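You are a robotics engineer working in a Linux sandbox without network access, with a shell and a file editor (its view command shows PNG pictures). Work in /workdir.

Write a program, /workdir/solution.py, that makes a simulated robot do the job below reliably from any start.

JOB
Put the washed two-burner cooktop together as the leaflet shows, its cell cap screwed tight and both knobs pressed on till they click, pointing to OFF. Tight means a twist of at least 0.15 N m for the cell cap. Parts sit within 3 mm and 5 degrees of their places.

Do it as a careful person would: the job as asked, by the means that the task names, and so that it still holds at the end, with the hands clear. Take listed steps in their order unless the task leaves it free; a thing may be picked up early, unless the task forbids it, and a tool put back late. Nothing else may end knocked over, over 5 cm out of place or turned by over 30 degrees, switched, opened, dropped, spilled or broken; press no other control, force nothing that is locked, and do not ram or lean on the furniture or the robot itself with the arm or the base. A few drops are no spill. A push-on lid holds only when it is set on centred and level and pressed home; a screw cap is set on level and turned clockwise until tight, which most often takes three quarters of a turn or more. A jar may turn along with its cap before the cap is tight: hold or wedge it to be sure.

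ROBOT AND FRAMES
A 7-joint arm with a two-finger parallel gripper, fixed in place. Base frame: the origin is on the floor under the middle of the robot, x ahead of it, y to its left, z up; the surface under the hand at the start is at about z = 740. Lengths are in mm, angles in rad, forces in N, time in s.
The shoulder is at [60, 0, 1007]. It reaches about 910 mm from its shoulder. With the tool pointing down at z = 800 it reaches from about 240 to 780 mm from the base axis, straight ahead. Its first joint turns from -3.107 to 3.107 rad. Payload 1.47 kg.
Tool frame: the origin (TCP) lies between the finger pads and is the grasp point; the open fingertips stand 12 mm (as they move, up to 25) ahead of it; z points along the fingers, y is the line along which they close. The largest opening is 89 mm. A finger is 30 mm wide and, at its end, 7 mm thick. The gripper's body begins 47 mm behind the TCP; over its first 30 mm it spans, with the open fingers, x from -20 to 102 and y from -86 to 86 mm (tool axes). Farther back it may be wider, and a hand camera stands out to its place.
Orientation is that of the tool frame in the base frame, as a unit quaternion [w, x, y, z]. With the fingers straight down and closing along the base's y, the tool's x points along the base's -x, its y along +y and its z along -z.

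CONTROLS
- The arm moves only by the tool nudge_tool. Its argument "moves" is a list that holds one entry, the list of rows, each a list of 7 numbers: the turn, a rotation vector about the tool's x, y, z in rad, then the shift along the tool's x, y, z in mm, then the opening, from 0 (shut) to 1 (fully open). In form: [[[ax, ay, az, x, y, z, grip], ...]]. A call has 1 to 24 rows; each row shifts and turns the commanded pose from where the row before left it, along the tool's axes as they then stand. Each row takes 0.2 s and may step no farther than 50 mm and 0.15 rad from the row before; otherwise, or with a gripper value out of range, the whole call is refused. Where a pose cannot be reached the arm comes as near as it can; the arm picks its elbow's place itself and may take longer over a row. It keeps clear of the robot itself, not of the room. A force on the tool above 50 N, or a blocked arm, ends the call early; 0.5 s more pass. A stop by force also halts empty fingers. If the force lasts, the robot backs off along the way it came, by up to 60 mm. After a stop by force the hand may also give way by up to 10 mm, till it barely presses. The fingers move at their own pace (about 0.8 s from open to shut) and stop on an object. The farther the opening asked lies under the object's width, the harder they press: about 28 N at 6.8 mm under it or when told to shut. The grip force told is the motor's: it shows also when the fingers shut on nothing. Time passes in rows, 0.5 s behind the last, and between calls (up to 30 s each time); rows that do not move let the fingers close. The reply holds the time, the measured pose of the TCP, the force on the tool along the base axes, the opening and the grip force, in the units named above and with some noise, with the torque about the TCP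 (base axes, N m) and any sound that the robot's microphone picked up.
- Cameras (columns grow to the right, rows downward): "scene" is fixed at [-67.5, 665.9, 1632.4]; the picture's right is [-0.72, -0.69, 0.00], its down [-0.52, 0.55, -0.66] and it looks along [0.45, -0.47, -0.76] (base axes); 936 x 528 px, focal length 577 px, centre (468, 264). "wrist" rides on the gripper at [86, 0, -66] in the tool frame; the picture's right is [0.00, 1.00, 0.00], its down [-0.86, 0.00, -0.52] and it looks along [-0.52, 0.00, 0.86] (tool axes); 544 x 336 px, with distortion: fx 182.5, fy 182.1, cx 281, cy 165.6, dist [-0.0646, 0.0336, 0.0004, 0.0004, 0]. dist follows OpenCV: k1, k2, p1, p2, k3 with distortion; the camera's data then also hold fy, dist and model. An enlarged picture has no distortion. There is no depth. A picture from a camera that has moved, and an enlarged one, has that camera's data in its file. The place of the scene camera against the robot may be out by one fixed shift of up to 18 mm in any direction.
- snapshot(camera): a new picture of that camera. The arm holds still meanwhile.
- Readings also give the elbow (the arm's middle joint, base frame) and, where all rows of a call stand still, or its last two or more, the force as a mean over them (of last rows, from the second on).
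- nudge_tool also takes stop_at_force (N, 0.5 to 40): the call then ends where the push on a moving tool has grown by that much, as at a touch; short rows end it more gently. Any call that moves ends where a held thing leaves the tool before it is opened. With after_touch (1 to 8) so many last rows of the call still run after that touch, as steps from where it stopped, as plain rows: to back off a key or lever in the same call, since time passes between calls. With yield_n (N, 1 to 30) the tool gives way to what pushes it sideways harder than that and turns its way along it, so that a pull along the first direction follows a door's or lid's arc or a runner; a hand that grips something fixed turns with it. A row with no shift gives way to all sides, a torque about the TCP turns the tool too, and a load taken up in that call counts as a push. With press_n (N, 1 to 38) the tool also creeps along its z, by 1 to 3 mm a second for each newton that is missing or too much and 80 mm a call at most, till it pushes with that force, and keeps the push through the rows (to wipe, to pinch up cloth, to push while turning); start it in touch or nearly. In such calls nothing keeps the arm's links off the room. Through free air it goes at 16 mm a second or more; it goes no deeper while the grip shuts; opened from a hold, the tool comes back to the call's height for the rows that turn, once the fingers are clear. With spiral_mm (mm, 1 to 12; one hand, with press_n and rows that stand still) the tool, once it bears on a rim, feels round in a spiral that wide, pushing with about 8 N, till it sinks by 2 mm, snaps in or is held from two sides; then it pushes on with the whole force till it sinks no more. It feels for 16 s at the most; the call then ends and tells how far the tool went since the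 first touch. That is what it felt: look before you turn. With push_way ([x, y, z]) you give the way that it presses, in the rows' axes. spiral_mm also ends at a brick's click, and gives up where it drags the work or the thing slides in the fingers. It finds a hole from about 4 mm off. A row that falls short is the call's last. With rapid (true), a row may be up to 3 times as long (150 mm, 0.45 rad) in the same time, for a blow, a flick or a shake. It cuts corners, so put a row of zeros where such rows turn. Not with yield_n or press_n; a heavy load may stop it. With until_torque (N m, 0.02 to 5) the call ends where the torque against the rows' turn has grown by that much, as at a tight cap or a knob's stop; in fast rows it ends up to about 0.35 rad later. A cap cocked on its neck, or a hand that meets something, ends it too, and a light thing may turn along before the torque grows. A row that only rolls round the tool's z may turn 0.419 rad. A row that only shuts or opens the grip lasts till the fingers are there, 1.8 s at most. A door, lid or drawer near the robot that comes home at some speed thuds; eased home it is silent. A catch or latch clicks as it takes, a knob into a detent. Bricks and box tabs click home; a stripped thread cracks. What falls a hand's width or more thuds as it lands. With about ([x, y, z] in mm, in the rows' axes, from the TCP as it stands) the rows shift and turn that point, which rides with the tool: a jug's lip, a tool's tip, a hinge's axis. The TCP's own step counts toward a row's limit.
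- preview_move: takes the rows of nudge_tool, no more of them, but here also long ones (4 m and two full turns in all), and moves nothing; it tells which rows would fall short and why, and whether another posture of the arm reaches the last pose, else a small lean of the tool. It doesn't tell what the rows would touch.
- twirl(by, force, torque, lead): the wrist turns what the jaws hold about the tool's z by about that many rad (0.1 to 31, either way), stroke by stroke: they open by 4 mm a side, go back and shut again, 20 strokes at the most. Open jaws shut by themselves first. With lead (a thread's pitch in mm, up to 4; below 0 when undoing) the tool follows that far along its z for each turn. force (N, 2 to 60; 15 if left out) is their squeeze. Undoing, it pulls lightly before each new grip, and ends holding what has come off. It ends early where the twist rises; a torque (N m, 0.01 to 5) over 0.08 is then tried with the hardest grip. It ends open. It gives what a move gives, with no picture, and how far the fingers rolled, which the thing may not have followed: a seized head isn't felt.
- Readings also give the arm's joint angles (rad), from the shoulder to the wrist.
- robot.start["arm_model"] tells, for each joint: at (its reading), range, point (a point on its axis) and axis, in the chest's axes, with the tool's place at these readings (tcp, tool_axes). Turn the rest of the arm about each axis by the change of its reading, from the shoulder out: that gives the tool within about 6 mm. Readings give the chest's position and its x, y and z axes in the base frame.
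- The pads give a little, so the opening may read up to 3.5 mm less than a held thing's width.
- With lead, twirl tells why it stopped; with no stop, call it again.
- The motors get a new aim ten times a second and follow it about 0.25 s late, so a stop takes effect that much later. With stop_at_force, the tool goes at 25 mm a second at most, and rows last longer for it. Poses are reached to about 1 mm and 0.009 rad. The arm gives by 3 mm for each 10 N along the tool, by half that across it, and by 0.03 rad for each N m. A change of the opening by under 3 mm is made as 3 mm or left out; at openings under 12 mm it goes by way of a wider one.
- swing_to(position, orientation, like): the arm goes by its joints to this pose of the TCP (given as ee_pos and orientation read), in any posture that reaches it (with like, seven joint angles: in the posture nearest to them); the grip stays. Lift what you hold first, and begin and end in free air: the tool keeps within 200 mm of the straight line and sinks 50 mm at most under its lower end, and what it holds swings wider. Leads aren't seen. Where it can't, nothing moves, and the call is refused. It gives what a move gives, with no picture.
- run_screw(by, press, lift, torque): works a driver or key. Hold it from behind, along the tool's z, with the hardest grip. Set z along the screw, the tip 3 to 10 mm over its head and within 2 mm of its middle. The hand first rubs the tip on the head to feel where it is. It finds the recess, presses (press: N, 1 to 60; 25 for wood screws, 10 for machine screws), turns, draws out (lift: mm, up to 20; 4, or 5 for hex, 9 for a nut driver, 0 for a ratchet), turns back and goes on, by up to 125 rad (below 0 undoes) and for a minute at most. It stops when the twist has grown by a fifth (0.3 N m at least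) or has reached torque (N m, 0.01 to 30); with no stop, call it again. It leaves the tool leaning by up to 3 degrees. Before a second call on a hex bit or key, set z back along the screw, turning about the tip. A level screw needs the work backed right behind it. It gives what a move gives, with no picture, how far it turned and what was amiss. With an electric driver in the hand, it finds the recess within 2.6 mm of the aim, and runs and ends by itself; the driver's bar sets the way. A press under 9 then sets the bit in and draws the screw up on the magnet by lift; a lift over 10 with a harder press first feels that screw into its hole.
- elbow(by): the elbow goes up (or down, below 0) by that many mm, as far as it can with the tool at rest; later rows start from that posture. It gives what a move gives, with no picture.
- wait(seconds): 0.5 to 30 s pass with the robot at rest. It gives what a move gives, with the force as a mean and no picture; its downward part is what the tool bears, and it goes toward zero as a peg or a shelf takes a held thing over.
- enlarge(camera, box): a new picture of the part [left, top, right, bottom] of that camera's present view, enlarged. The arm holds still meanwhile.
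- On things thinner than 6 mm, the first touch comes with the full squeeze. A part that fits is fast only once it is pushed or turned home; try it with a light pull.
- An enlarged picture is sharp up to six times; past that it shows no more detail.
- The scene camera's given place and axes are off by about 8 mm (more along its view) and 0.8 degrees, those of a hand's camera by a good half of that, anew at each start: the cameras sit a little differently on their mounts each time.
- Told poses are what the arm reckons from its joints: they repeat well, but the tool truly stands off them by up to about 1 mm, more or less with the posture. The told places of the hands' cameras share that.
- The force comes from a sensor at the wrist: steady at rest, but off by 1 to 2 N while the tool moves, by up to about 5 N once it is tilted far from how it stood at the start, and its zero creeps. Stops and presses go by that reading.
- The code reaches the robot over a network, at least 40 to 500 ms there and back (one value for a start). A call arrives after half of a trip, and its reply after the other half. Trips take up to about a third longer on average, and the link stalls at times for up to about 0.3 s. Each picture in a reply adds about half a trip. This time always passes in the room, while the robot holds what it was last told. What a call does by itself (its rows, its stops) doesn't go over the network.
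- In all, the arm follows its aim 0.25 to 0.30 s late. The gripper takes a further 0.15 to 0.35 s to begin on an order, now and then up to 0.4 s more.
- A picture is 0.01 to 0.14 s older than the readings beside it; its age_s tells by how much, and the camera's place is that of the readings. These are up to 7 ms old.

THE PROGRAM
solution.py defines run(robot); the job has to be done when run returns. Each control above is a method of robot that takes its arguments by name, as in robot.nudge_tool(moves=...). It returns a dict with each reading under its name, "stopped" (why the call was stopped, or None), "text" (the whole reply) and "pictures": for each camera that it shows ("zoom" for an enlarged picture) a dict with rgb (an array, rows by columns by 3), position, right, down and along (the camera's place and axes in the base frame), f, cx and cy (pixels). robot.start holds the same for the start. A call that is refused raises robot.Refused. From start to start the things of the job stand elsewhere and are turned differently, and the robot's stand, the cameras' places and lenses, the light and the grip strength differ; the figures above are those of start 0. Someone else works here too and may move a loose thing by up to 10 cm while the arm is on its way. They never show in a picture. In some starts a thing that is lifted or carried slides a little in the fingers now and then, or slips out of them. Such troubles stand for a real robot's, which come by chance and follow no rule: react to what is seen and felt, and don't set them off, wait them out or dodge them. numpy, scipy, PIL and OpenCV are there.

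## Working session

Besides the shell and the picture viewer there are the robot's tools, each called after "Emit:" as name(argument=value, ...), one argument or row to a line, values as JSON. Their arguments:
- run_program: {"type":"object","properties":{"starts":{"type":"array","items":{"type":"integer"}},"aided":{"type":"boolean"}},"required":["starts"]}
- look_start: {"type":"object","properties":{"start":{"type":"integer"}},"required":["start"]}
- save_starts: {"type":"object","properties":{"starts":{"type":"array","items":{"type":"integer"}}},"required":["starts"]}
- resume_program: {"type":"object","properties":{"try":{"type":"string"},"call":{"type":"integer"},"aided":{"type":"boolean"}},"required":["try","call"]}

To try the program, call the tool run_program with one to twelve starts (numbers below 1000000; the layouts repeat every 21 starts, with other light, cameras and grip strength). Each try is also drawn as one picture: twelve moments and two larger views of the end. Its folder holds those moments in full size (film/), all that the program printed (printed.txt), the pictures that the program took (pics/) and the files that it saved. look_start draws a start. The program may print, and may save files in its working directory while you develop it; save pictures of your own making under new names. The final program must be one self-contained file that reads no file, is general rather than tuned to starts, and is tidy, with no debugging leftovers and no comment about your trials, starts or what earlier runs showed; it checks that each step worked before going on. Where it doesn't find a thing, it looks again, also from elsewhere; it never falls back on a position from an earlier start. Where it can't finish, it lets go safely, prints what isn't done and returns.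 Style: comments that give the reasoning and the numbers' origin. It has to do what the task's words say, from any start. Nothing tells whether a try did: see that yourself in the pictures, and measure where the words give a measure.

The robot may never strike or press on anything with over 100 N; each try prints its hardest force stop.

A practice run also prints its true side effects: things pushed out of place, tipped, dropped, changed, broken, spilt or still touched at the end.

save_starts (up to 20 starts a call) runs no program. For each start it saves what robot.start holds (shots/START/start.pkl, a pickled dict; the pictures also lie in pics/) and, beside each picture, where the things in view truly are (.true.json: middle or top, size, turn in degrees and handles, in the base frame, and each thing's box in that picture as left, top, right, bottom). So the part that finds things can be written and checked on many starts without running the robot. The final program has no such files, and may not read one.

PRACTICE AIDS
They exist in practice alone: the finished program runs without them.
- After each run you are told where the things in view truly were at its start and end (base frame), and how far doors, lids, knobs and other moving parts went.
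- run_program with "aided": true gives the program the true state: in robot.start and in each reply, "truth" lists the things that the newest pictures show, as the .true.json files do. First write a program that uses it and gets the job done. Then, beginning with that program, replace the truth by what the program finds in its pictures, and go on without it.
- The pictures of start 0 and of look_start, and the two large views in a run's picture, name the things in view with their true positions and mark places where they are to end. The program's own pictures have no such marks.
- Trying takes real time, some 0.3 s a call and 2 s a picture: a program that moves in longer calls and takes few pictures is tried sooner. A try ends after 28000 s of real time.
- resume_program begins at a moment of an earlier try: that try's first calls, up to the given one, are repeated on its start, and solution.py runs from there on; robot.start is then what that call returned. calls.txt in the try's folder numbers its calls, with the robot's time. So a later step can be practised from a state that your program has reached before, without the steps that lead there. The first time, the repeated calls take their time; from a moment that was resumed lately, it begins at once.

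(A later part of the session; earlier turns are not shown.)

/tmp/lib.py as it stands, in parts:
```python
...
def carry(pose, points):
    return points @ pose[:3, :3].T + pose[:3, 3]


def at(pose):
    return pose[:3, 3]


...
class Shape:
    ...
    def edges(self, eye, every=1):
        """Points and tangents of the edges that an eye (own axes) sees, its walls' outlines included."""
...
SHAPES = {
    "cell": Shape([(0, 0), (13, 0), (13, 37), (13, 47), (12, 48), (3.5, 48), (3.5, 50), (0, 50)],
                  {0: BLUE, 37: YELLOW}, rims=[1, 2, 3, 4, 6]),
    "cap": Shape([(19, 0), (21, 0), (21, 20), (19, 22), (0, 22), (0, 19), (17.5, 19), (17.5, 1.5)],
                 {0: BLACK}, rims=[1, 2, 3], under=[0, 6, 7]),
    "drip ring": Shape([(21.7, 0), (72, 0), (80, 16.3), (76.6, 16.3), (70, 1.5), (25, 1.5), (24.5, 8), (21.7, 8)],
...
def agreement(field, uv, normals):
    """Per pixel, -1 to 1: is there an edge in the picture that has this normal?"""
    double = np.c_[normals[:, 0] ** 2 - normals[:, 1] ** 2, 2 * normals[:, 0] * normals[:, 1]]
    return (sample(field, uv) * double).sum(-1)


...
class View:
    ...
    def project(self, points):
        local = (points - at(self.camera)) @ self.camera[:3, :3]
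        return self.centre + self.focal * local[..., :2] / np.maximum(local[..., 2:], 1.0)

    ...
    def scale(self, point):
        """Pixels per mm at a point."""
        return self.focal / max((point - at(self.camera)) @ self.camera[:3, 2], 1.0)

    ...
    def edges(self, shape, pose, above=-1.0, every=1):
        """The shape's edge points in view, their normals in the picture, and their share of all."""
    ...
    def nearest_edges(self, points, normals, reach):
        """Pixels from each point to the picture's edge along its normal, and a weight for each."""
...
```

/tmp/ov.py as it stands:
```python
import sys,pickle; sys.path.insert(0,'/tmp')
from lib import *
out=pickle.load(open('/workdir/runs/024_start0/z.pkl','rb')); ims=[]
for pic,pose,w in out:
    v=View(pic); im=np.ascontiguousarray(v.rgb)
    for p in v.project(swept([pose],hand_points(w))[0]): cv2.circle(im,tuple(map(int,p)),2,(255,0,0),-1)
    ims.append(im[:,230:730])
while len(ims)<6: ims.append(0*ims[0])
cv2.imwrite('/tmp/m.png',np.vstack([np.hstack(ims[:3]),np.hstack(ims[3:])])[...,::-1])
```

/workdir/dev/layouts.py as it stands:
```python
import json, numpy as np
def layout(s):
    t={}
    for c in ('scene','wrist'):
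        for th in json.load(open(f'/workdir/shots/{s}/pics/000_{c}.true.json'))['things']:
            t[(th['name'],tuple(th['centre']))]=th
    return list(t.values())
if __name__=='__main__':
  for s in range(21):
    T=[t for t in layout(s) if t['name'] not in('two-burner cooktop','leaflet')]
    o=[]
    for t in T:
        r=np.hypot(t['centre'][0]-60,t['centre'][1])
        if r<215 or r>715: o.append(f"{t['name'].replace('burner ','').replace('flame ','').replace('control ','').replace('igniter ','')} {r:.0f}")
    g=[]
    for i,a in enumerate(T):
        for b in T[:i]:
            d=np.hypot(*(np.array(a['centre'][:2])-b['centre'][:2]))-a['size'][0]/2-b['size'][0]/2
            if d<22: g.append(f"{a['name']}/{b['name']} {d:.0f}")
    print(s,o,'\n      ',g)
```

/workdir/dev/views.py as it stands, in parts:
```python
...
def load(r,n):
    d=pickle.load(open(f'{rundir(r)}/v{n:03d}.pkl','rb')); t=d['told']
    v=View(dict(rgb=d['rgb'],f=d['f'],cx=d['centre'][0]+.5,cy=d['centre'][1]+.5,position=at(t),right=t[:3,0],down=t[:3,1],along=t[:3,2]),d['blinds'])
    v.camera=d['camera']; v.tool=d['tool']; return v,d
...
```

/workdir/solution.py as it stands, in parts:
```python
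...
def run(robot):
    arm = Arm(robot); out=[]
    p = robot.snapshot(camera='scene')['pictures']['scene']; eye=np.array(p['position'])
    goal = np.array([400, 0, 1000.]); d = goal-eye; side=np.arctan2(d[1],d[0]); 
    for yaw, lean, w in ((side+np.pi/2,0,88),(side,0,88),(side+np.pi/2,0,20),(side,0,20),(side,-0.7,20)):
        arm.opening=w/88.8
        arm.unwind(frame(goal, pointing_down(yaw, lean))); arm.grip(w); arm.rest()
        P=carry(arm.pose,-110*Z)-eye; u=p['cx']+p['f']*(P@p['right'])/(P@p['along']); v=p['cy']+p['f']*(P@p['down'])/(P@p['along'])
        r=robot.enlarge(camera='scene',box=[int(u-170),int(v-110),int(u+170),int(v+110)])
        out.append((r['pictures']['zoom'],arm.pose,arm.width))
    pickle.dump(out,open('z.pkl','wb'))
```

View /tmp/m.png

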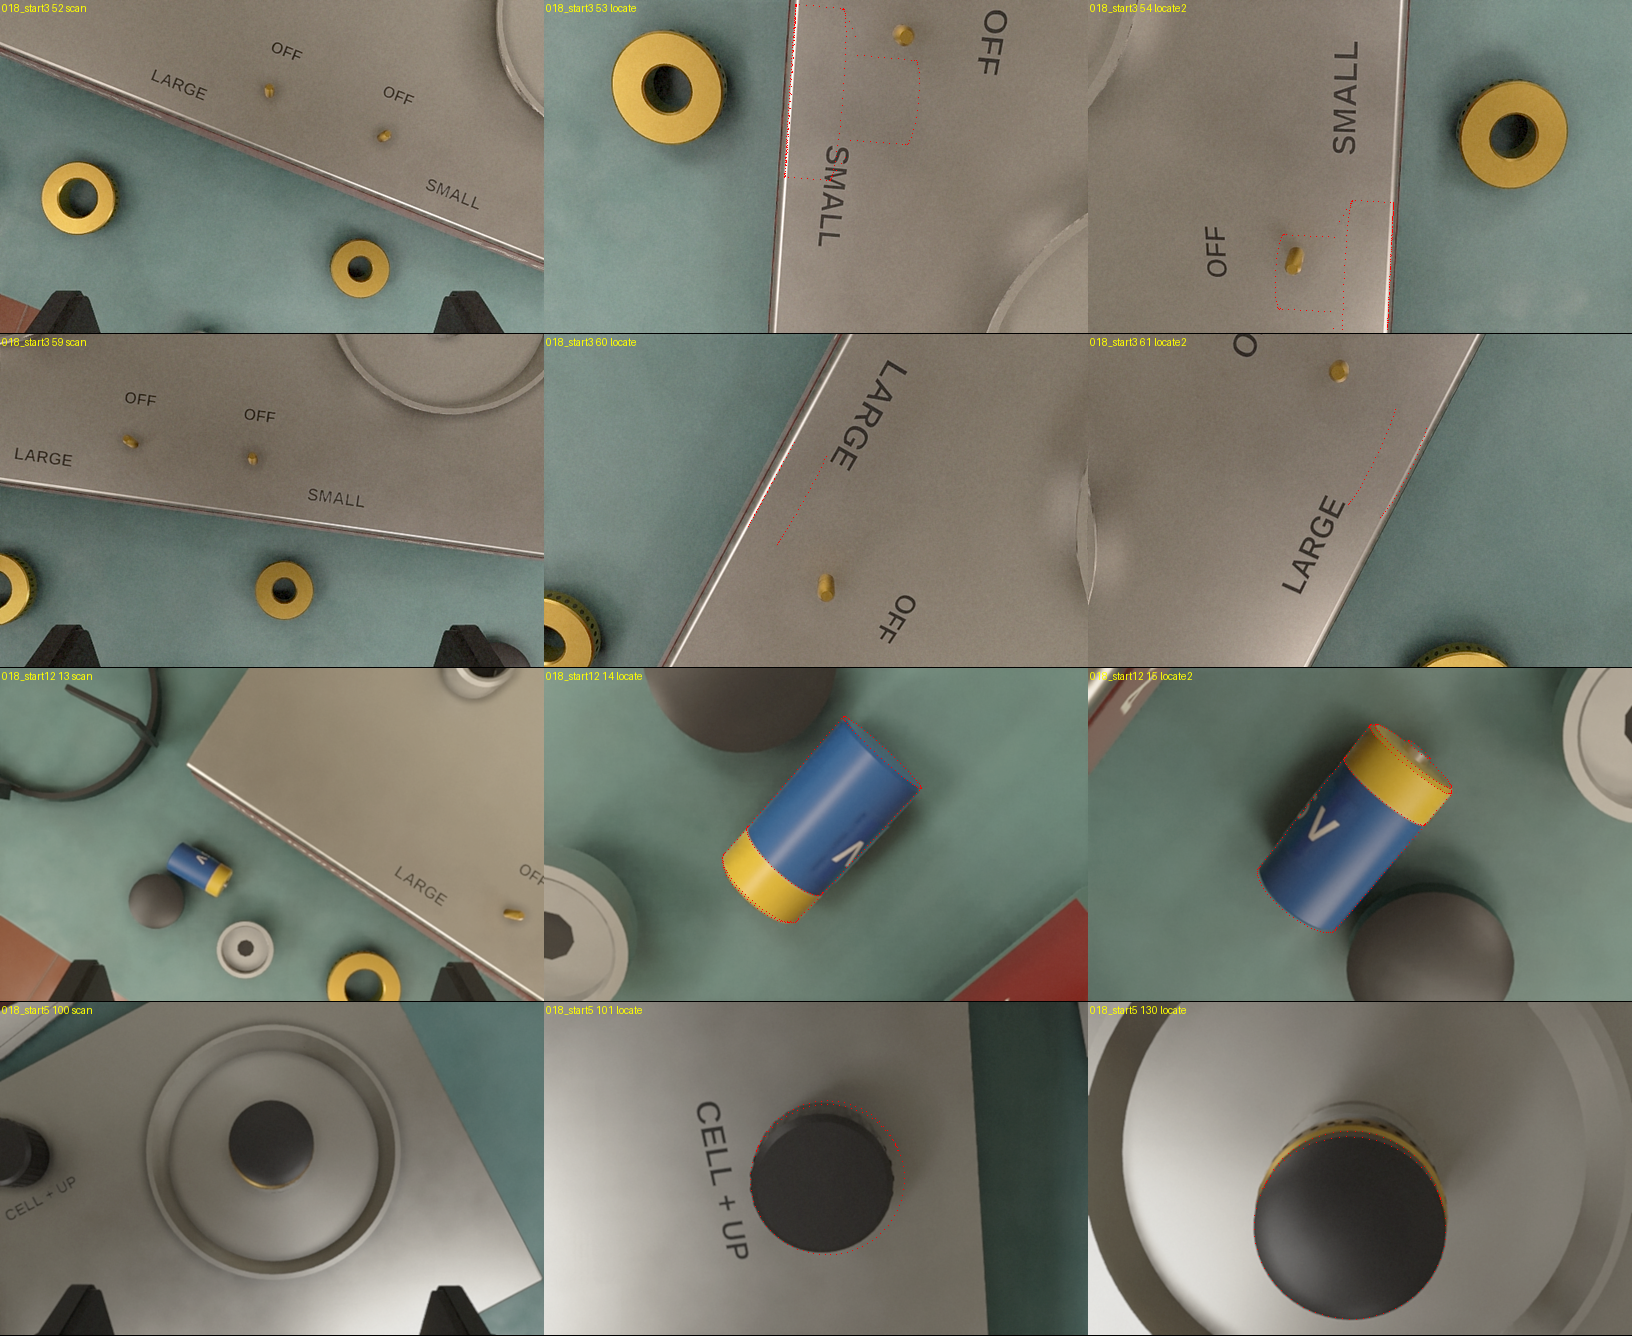

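```bash
cd /workdir; sed -i 's/goal = np.array(\[400, 0, 1000.\])/goal = np.array([380, 120, 930.])/; s/        r=robot.enlarge(camera=.scene.,box=\[int(u-170)/        v=np.clip(v,110,418); r=robot.enlarge(camera="scene",box=[int(u-170)/' solution.py; sed -i 's/024_start0/025_start0/' /tmp/ov.py
```

```text
(no output)
```

Emit:
run_program(
  starts=[0],
)

```text
start 0: the program ran to its end; ended at 26 s after 21 calls; force stops 0; side effects: none; picture: runs/025_start0/film.png
truly, at the start (base frame, mm): drip ring middle [729.0, 406.0, 748.0], turned -65.0 degrees; large burner cup middle [366.0, -81.0, 756.0], turned -90.0 degrees; large flame ring middle [313.0, 101.0, 748.0], turned 168.0 degrees; large flame cover middle [317.0, -269.0, 747.0], turned 58.0 degrees; pot stand middle [418.0, 418.0, 773.0], turned -59.0 degrees; drip ring middle [733.0, -421.0, 748.0], turned -4.0 degrees; small burner cup middle [297.0, -8.0, 756.0], turned -62.0 degrees; small flame ring middle [336.0, -155.0, 748.0], turned 164.0 degrees; small flame cover middle [352.0, 215.0, 747.0], turned 142.0 degrees; pot stand middle [380.0, -466.0, 773.0], turned 25.0 degrees; igniter cell middle [375.0, 610.0, 765.0], turned 107.0 degrees; control knob middle [515.0, 593.0, 753.0], turned 59.0 degrees; control knob middle [556.0, -434.0, 753.0], turned 34.0 degrees; cell cap middle [332.0, -645.0, 751.0], turned 59.0 degrees; two-burner cooktop middle [565.0, -15.0, 786.0], turned -90.0 degrees
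truly, at the end (base frame, mm): drip ring middle [729.0, 406.0, 748.0], turned -65.0 degrees; large burner cup middle [366.0, -81.0, 756.0], turned -90.0 degrees; large flame ring middle [313.0, 101.0, 748.0], turned 168.0 degrees; large flame cover middle [317.0, -269.0, 747.0], turned 58.0 degrees; pot stand middle [418.0, 418.0, 773.0], turned -59.0 degrees; drip ring middle [733.0, -421.0, 748.0], turned -4.0 degrees; small burner cup middle [297.0, -8.0, 756.0], turned -62.0 degrees; small flame ring middle [336.0, -155.0, 748.0], turned 164.0 degrees; small flame cover middle [352.0, 215.0, 747.0], turned 142.0 degrees; pot stand middle [380.0, -466.0, 773.0], turned 25.0 degrees; igniter cell middle [375.0, 610.0, 765.0], turned 107.0 degrees; control knob middle [515.0, 593.0, 753.0], turned 59.0 degrees; control knob middle [556.0, -434.0, 753.0], turned 34.0 degrees; cell cap middle [332.0, -645.0, 751.0], turned 59.0 degrees; two-burner cooktop middle [565.0, -15.0, 786.0], turned -90.0 degrees
```

```bash
cd /workdir; python3 /tmp/ov.py
```

```text
(no output)
```

View /tmp/m.png

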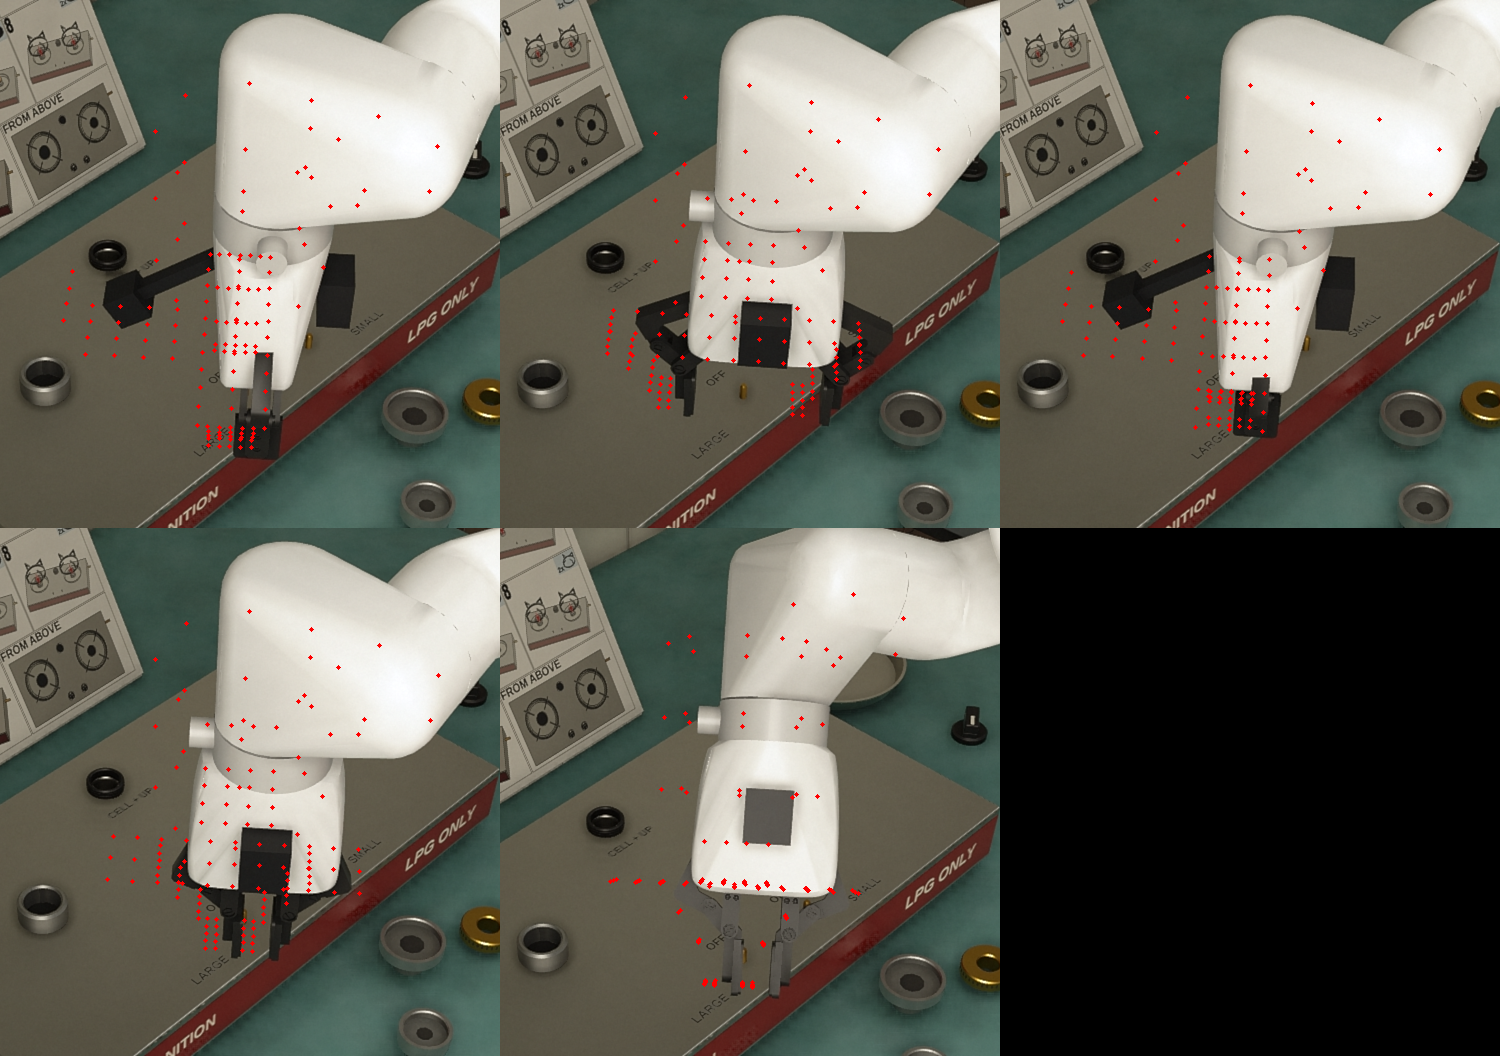

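```bash
cd /workdir; cat dev/loctest.py | head -40; sed -n 1,25p dev/views.py; cat dev/mock.py | head -70
```

```text
exec(open('/workdir/dev/views.py').read().split("if __name__")[0])
import re,time
ims=[]
for spec in sys.argv[1:]:
    r,_,only=spec.partition(':')
    L=open(rundir(r)+'/log.txt').read()
    for m in re.finditer(r'locate ([a-z ]+) \[(.*?)\] (\S+) (\S+) (\S+) \[(.*?)\] \[v(\d+)\]',L):
        n=int(m.group(7))
        if only and str(n) not in only.split(','): continue
        kind=m.group(1); p=np.array([float(x) for x in m.group(6).split()]); vs=[load(r,n)[0],load(r,n+1)[0]]
        t=time.time(); f=fit_tumbled(vs,kind,p,18+0.4*SHAPES[kind].radius)
        print(r,n,kind,'was',m.group(2),m.group(3),m.group(4),'now',carry(f.pose,SHAPES[kind].middle),f"{tilt_of(f.pose):.2f} yaw {yaw_of(f.pose):.2f} m {f.match:.2f} e {f.evidence:.0f} low {carry(f.pose,SHAPES[kind].skin)[:,2].min():.1f} {time.time()-t:.0f}s")
        ims+= [draw(v,kind,f.pose,f'{r} {n}') for v in vs]
mont(ims[:16],4)
import sys,pickle,glob
exec(''.join(open(f).read() for f in sorted(glob.glob('/workdir/src/[a-z]_*.py'))))
from PIL import Image, ImageDraw
np.set_printoptions(precision=2,suppress=True,linewidth=200)
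def rundir(r): return sorted(glob.glob('/workdir/runs/'+r+'*'))[0]
def load(r,n):
    d=pickle.load(open(f'{rundir(r)}/v{n:03d}.pkl','rb')); t=d['told']
    v=View(dict(rgb=d['rgb'],f=d['f'],cx=d['centre'][0]+.5,cy=d['centre'][1]+.5,position=at(t),right=t[:3,0],down=t[:3,1],along=t[:3,2]),d['blinds'])
    v.camera=d['camera']; v.tool=d['tool']; return v,d
def draw(v,kind,pose,text='',gamma=0.7):
    im=(255*(v.rgb/255.)**gamma).astype(np.uint8)
    if pose is not None and kind in SHAPES:
        for u in v.project(v.edges(SHAPES[kind],pose)[0]): im[int(round(u[1])),int(round(u[0]))]=(255,0,0)
    im=Image.fromarray(im); ImageDraw.Draw(im).text((2,2),text,fill=(255,255,0)); return im
def mont(ims,cols=3):
    M=Image.new('RGB',(544*cols,334*((len(ims)+cols-1)//cols)))
    for i,im in enumerate(ims): M.paste(im,((i%cols)*544,(i//cols)*334))
    M.save('/tmp/m.png')
if __name__=='__main__':
    ns=[]
    for a in sys.argv[3:]:
        lo,_,hi=a.partition('-'); ns+=range(int(lo),int(hi or lo)+1)
    ims=[]
    for n in ns:
        v,d=load(sys.argv[1],n); ims.append(draw(v,d['kind'],d['pose'],f"{n} {d['tag']} {d['kind']}"))
# offline: a kinematic stand-in for the robot, to shake out planning bugs
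exec(open('/workdir/dev/views.py').read().split("if __name__")[0])
import sys,time; sys.path.insert(0,'/workdir/dev')
from layouts import layout
class R:
    class Refused(Exception): pass
    def __init__(s):
        s.start=pickle.load(open('/workdir/shots/0/start.pkl','rb')); s.pose=frame([430,0,1050],pointing_down(0)); s.t=0; s.w=88; s.track=[]
    def reply(s):
        x,y,z,w=Rotation.from_matrix(s.pose[:3,:3]).as_quat()
        return dict(ee_pos=at(s.pose).tolist(),orientation=[w,x,y,z],gripper_width=s.w,force=[0,0,0],text='',stopped=None,time_s=s.t,elbow=0,grasp_force=0)
    def nudge_tool(s,moves,**o):
        assert 1<=len(moves[0])<=24
        for r in moves[0]:
            assert np.linalg.norm(r[:3])<=.15 and np.linalg.norm(r[3:6])<=50, r
            s.pose=s.pose@frame(r[3:6],turn(r[:3])); s.t+=max(.2,np.linalg.norm(r[3:6])/25*('stop_at_force' in o)); s.track.append(s.pose)
        s.t+=.7; return s.reply()
    def wait(s,seconds): s.t+=seconds; return s.reply()
    def preview_move(s,moves): return dict(text='')
NAMES={'igniter cell':'cell','cell cap':'cap','control knob':'knob'}
def make(n):
    r=R(); j=Job(r); j.arm.note(r.reply()); T=layout(n)
    c=[t for t in T if 'cooktop' in t['name']][0]['centre']
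    j.room.set_cooktop({k:np.array(v)+[c[0],c[1]+15,815] for k,v in FIXTURES.items()})
    for t in T:
        k=NAMES.get(t['name'],t['name'].replace('burner ','').replace('flame ',''))
        if k in PART_COUNTS: j.room.parts.append(Thing(k,upright([*t['centre'][:2],740],np.radians(t['yaw']))))
    j.room.first_places=[at(p.pose).copy() for p in j.room.parts]
    j.measure=lambda *a,**k:True; j.check_hold=lambda:True; j.seated=lambda *a:True; j.inspect=lambda *a:True; j.screw=lambda c,s:s; j.press=lambda *a:None
    j.holding=lambda:True
    oc=j.choose
    def choose(part,o):
        g,p=oc(part,o); r.w=g.width; return g,p
    j.choose=choose
    return r,j
if __name__=='__main__':
    for n in map(int,sys.argv[1:]):
        r,j=make(n); t0=time.time()
        def rep(*a):
            if a[0] in('convey','TROUBLE','set down') or (a[0]=='chosen' and a[4]>8): print(f"{r.t:.0f}",*[round(x,1) if isinstance(x,float) else x for x in a],end=' | ')
        j.report=rep
        j.assemble(); print('\n',n,len(j.done),'sim',r.t,'cpu',time.time()-t0)
```

```bash
cd /workdir; cat > /tmp/wk.py <<'E'
exec(open('/workdir/dev/views.py').read().split("if __name__")[0])
import re, scipy.linalg
rows=[]
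for f in sorted(glob.glob('/workdir/runs/01[78]_*/log.txt')):
    r=f.split('/')[-2]; L=open(f).read()
    for m in re.finditer(r'locate ([a-z ]+) \[(.*?)\] (\S+) (\S+) (\S+) \[(.*?)\] \[v(\d+)\]',L):
        n=int(m.group(7)); kind=m.group(1); shape=SHAPES[kind]; ws=[]; seen=[]
        for k in (n,n+1):
            view,d=load(r,k); pose=d['pose']
            points,normals,s=view.edges(shape,pose); seen.append(s)
            if len(points)<12: ws.append(0); continue
            slack=np.hypot(0.6,0.25*view.scale(at(pose))); offset,weight=view.nearest_edges(points,normals,1.5*slack)
            found=agreement(view.field,view.project(points)+normals*offset[:,None],normals)
            w=np.maximum(found,0)*(weight>0)*np.exp(-0.5*(offset/slack)**2)
            ws.append(scipy.linalg.eigvalsh((normals.T*w)@normals,normals.T@normals+np.eye(2))[0])
        rows.append((np.mean(ws),r,n,kind,m.group(2),float(m.group(3)),float(m.group(4)),float(m.group(5)),np.mean(seen),carry(pose,shape.skin)[:,2].min()))
for x in sorted(rows):
    if x[6]>0.36 and x[0]<0.62: print("%.2f %s %d %s [%s] tilt %.2f m %.2f e %.0f seen %.2f low %.0f"%x)
print(len(rows))
E
python3 /tmp/wk.py
```

```text
0.04 018_start18 64 large cup [388.88 102.13 808.7 ] tilt 1.57 m 0.38 e 12 seen 0.60 low 781
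0.05 017_start9 177 knob [490.88 197.21 855.23] tilt 1.40 m 0.37 e 14 seen 0.72 low 835
0.07 017_start9 129 knob [571.22  -3.9  859.18] tilt 1.80 m 0.39 e 11 seen 1.00 low 839
0.08 018_start3 53 small cup [390.29  45.4  864.73] tilt 1.52 m 0.56 e 75 seen 0.89 low 843
0.09 018_start3 60 small cup [389.71 161.62 801.92] tilt 1.62 m 0.50 e 17 seen 0.26 low 779
0.10 017_start17 86 knob [170.99 137.03 756.36] tilt 1.81 m 0.42 e 31 seen 1.00 low 736
0.12 018_start5 128 small cover [605.06  25.54 806.23] tilt 1.30 m 0.40 e 3 seen 0.44 low 784
0.13 017_start9 93 knob [759.99  32.82 771.64] tilt 1.53 m 0.38 e 5 seen 1.00 low 752
0.19 017_start17 116 knob [167.07 171.87 743.64] tilt 1.37 m 0.37 e 8 seen 1.00 low 723
0.20 017_start9 106 knob [ 557.36 -612.26  814.23] tilt 2.27 m 0.40 e 16 seen 0.88 low 796
0.26 017_start9 186 knob [610.99  94.79 801.  ] tilt 2.91 m 0.39 e 2 seen 0.30 low 786
0.30 017_start9 182 knob [613.02  95.23 819.45] tilt 2.86 m 0.43 e 10 seen 0.93 low 805
0.30 017_start9 121 knob [613.38  94.59 818.36] tilt 2.86 m 0.43 e 11 seen 0.94 low 804
0.31 017_start9 179 knob [610.08  99.2  830.17] tilt 2.85 m 0.37 e 1 seen 1.00 low 815
0.36 018_start5 101 small cover [611.07 -99.57 825.86] tilt 0.00 m 0.44 e 19 seen 1.00 low 818
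0.37 018_start5 121 small cover [611.17 -99.63 825.24] tilt 0.00 m 0.43 e 18 seen 1.00 low 818
0.42 018_start5 112 small cover [609.99 -99.19 823.97] tilt 0.21 m 0.47 e 27 seen 1.00 low 815
0.43 017_start19 85 knob [ 287.65 -488.11  732.96] tilt 2.78 m 0.50 e 9 seen 1.00 low 716
0.44 017_start8 89 knob [423.32 463.82 734.21] tilt 2.79 m 0.54 e 22 seen 1.00 low 720
0.46 017_start19 97 knob [386.39 591.48 735.75] tilt 2.97 m 0.53 e 12 seen 1.00 low 721
0.47 017_start19 77 knob [ 290.67 -488.37  735.55] tilt 2.95 m 0.51 e 12 seen 1.00 low 722
0.48 017_start9 261 knob [270.9  735.67 734.63] tilt 2.74 m 0.52 e 17 seen 1.00 low 718
0.48 017_start17 167 knob [ 265.13 -711.81  734.05] tilt 2.74 m 0.58 e 17 seen 1.00 low 718
0.49 017_start8 69 knob [422.35 465.66 734.72] tilt 2.99 m 0.57 e 18 seen 1.00 low 720
0.49 018_start8 79 pot stand [ 320.06 -506.77  773.25] tilt 0.00 m 0.53 e 288 seen 1.00 low 740
0.50 017_start17 159 knob [ 265.4  -711.2   734.52] tilt 2.79 m 0.60 e 17 seen 1.00 low 719
0.50 017_start20 46 large cover [ 243.99 -220.35  747.85] tilt 0.07 m 0.64 e 32 seen 1.00 low 739
0.51 017_start17 163 knob [ 268.23 -707.42  735.16] tilt 2.91 m 0.55 e 18 seen 1.00 low 720
0.51 017_start17 139 knob [ 266.47 -712.11  734.92] tilt 2.71 m 0.59 e 20 seen 1.00 low 718
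0.51 017_start17 135 knob [ 267.04 -711.45  736.05] tilt 2.75 m 0.56 e 22 seen 1.00 low 719
0.51 018_start8 84 pot stand [ 463.74 -368.14  773.27] tilt 0.00 m 0.55 e 330 seen 1.00 low 740
0.51 017_start8 81 knob [423.25 464.2  734.79] tilt 2.82 m 0.60 e 28 seen 1.00 low 720
0.52 017_start19 81 knob [ 290.96 -488.89  735.64] tilt 2.93 m 0.58 e 16 seen 1.00 low 722
0.52 017_start8 77 knob [422.84 466.26 734.97] tilt 2.99 m 0.61 e 22 seen 1.00 low 721
0.52 017_start17 151 knob [ 265.27 -711.74  734.05] tilt 2.77 m 0.63 e 19 seen 1.00 low 718
0.52 017_start9 245 knob [271.26 734.23 733.73] tilt 2.85 m 0.57 e 16 seen 1.00 low 717
0.52 018_start2 95 pot stand [484.51 360.47 808.23] tilt 0.46 m 0.54 e 299 seen 1.00 low 740
0.52 017_start19 101 knob [387.67 592.05 735.29] tilt 2.89 m 0.57 e 14 seen 1.00 low 719
0.52 017_start9 273 knob [271.34 733.97 733.86] tilt 2.86 m 0.58 e 15 seen 1.00 low 718
0.53 017_start17 155 knob [ 265.02 -711.32  734.64] tilt 2.78 m 0.63 e 20 seen 1.00 low 719
0.53 017_start17 147 knob [ 265.09 -711.46  734.59] tilt 2.77 m 0.63 e 20 seen 1.00 low 719
0.53 018_start17 55 small cover [ 233.33 -316.55  748.79] tilt 3.12 m 0.59 e 66 seen 1.00 low 741
0.53 018_start17 73 large cover [ 238.32 -330.57  747.96] tilt 0.00 m 0.64 e 60 seen 1.00 low 740
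0.54 017_start17 143 knob [ 264.93 -711.51  734.32] tilt 2.76 m 0.65 e 23 seen 1.00 low 719
0.54 017_start17 131 knob [ 264.95 -711.36  733.66] tilt 2.75 m 0.64 e 22 seen 1.00 low 718
0.54 017_start19 60 knob [386.37 591.54 735.86] tilt 2.97 m 0.56 e 14 seen 1.00 low 722
0.55 018_start0 14 cell [664.66  60.51 840.66] tilt 0.00 m 0.62 e 93 seen 1.00 low 816
0.56 017_start4 65 pot stand [430.2  356.72 772.35] tilt 0.00 m 0.46 e 131 seen 0.98 low 739
0.56 018_start11 56 small cup [527.12 -53.57 833.72] tilt 1.11 m 0.64 e 138 seen 1.00 low 816
0.57 018_start17 35 large ring [280.88  72.82 749.35] tilt 0.00 m 0.60 e 165 seen 1.00 low 741
0.58 017_start18 88 pot stand [534.46 147.8  847.32] tilt 0.00 m 0.59 e 373 seen 1.00 low 814
0.58 018_start19 93 knob [369.44 542.51 752.24] tilt 0.00 m 0.62 e 118 seen 1.00 low 740
0.58 017_start19 89 knob [385.56 592.16 734.7 ] tilt 3.11 m 0.54 e 15 seen 1.00 low 721
0.59 017_start9 265 knob [269.27 732.79 733.86] tilt 3.14 m 0.56 e 18 seen 1.00 low 720
0.59 017_start9 249 knob [269.02 732.81 733.85] tilt 3.14 m 0.58 e 19 seen 1.00 low 720
0.59 017_start9 269 knob [269.05 732.69 733.86] tilt 3.14 m 0.58 e 19 seen 1.00 low 720
0.59 018_start17 16 small ring [ 233.88 -244.38  763.4 ] tilt 1.57 m 0.71 e 176 seen 1.00 low 739
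0.60 017_start9 257 knob [269.05 732.6  733.96] tilt 3.13 m 0.58 e 19 seen 1.00 low 721
0.60 018_start3 24 cap [ 646.56 -321.32  751.46] tilt 0.00 m 0.65 e 103 seen 1.00 low 740
0.60 018_start8 109 knob [407.54 -40.28 829.09] tilt 0.00 m 0.62 e 111 seen 1.00 low 817
0.60 017_start19 65 knob [ 291.43 -487.6   734.48] tilt 3.13 m 0.51 e 13 seen 1.00 low 721
0.60 017_start9 253 knob [269.14 732.91 733.54] tilt 3.14 m 0.58 e 19 seen 1.00 low 720
0.60 018_start9 29 cell [482.28 530.15 751.89] tilt 1.55 m 0.65 e 86 seen 1.00 low 738
0.60 017_start18 73 knob [353.62 364.26 735.24] tilt 2.97 m 0.65 e 21 seen 1.00 low 720
0.60 018_start17 127 knob [513.8  346.44 753.09] tilt 0.00 m 0.63 e 121 seen 1.00 low 741
0.60 018_start19 24 cap [670.11 -92.25 826.22] tilt 0.00 m 0.63 e 96 seen 1.00 low 815
0.61 017_start18 81 knob [353.45 364.11 735.39] tilt 2.96 m 0.64 e 21 seen 1.00 low 720
0.61 018_start9 140 cap [ 465.94 -496.75  750.85] tilt 3.14 m 0.65 e 155 seen 1.00 low 740
0.61 017_start18 77 knob [353.38 363.98 735.56] tilt 2.97 m 0.66 e 25 seen 1.00 low 721
0.61 017_start18 117 knob [353.59 364.08 735.76] tilt 2.96 m 0.65 e 24 seen 1.00 low 721
0.61 018_start19 102 knob [ 322.53 -220.54  751.02] tilt 0.00 m 0.66 e 131 seen 1.00 low 739
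0.61 017_start8 85 knob [421.91 466.93 734.35] tilt 3.12 m 0.67 e 24 seen 1.00 low 721
0.62 017_start8 93 knob [421.89 466.77 734.49] tilt 3.14 m 0.63 e 20 seen 1.00 low 721
0.62 017_start9 150 knob [407.05 140.13 828.74] tilt 0.01 m 0.67 e 111 seen 1.00 low 817
0.62 017_start19 93 knob [385.77 592.23 734.27] tilt 3.10 m 0.58 e 17 seen 1.00 low 720
0.62 018_start19 30 cap [663.95 -35.33 830.36] tilt 0.24 m 0.65 e 84 seen 1.00 low 815
236
```

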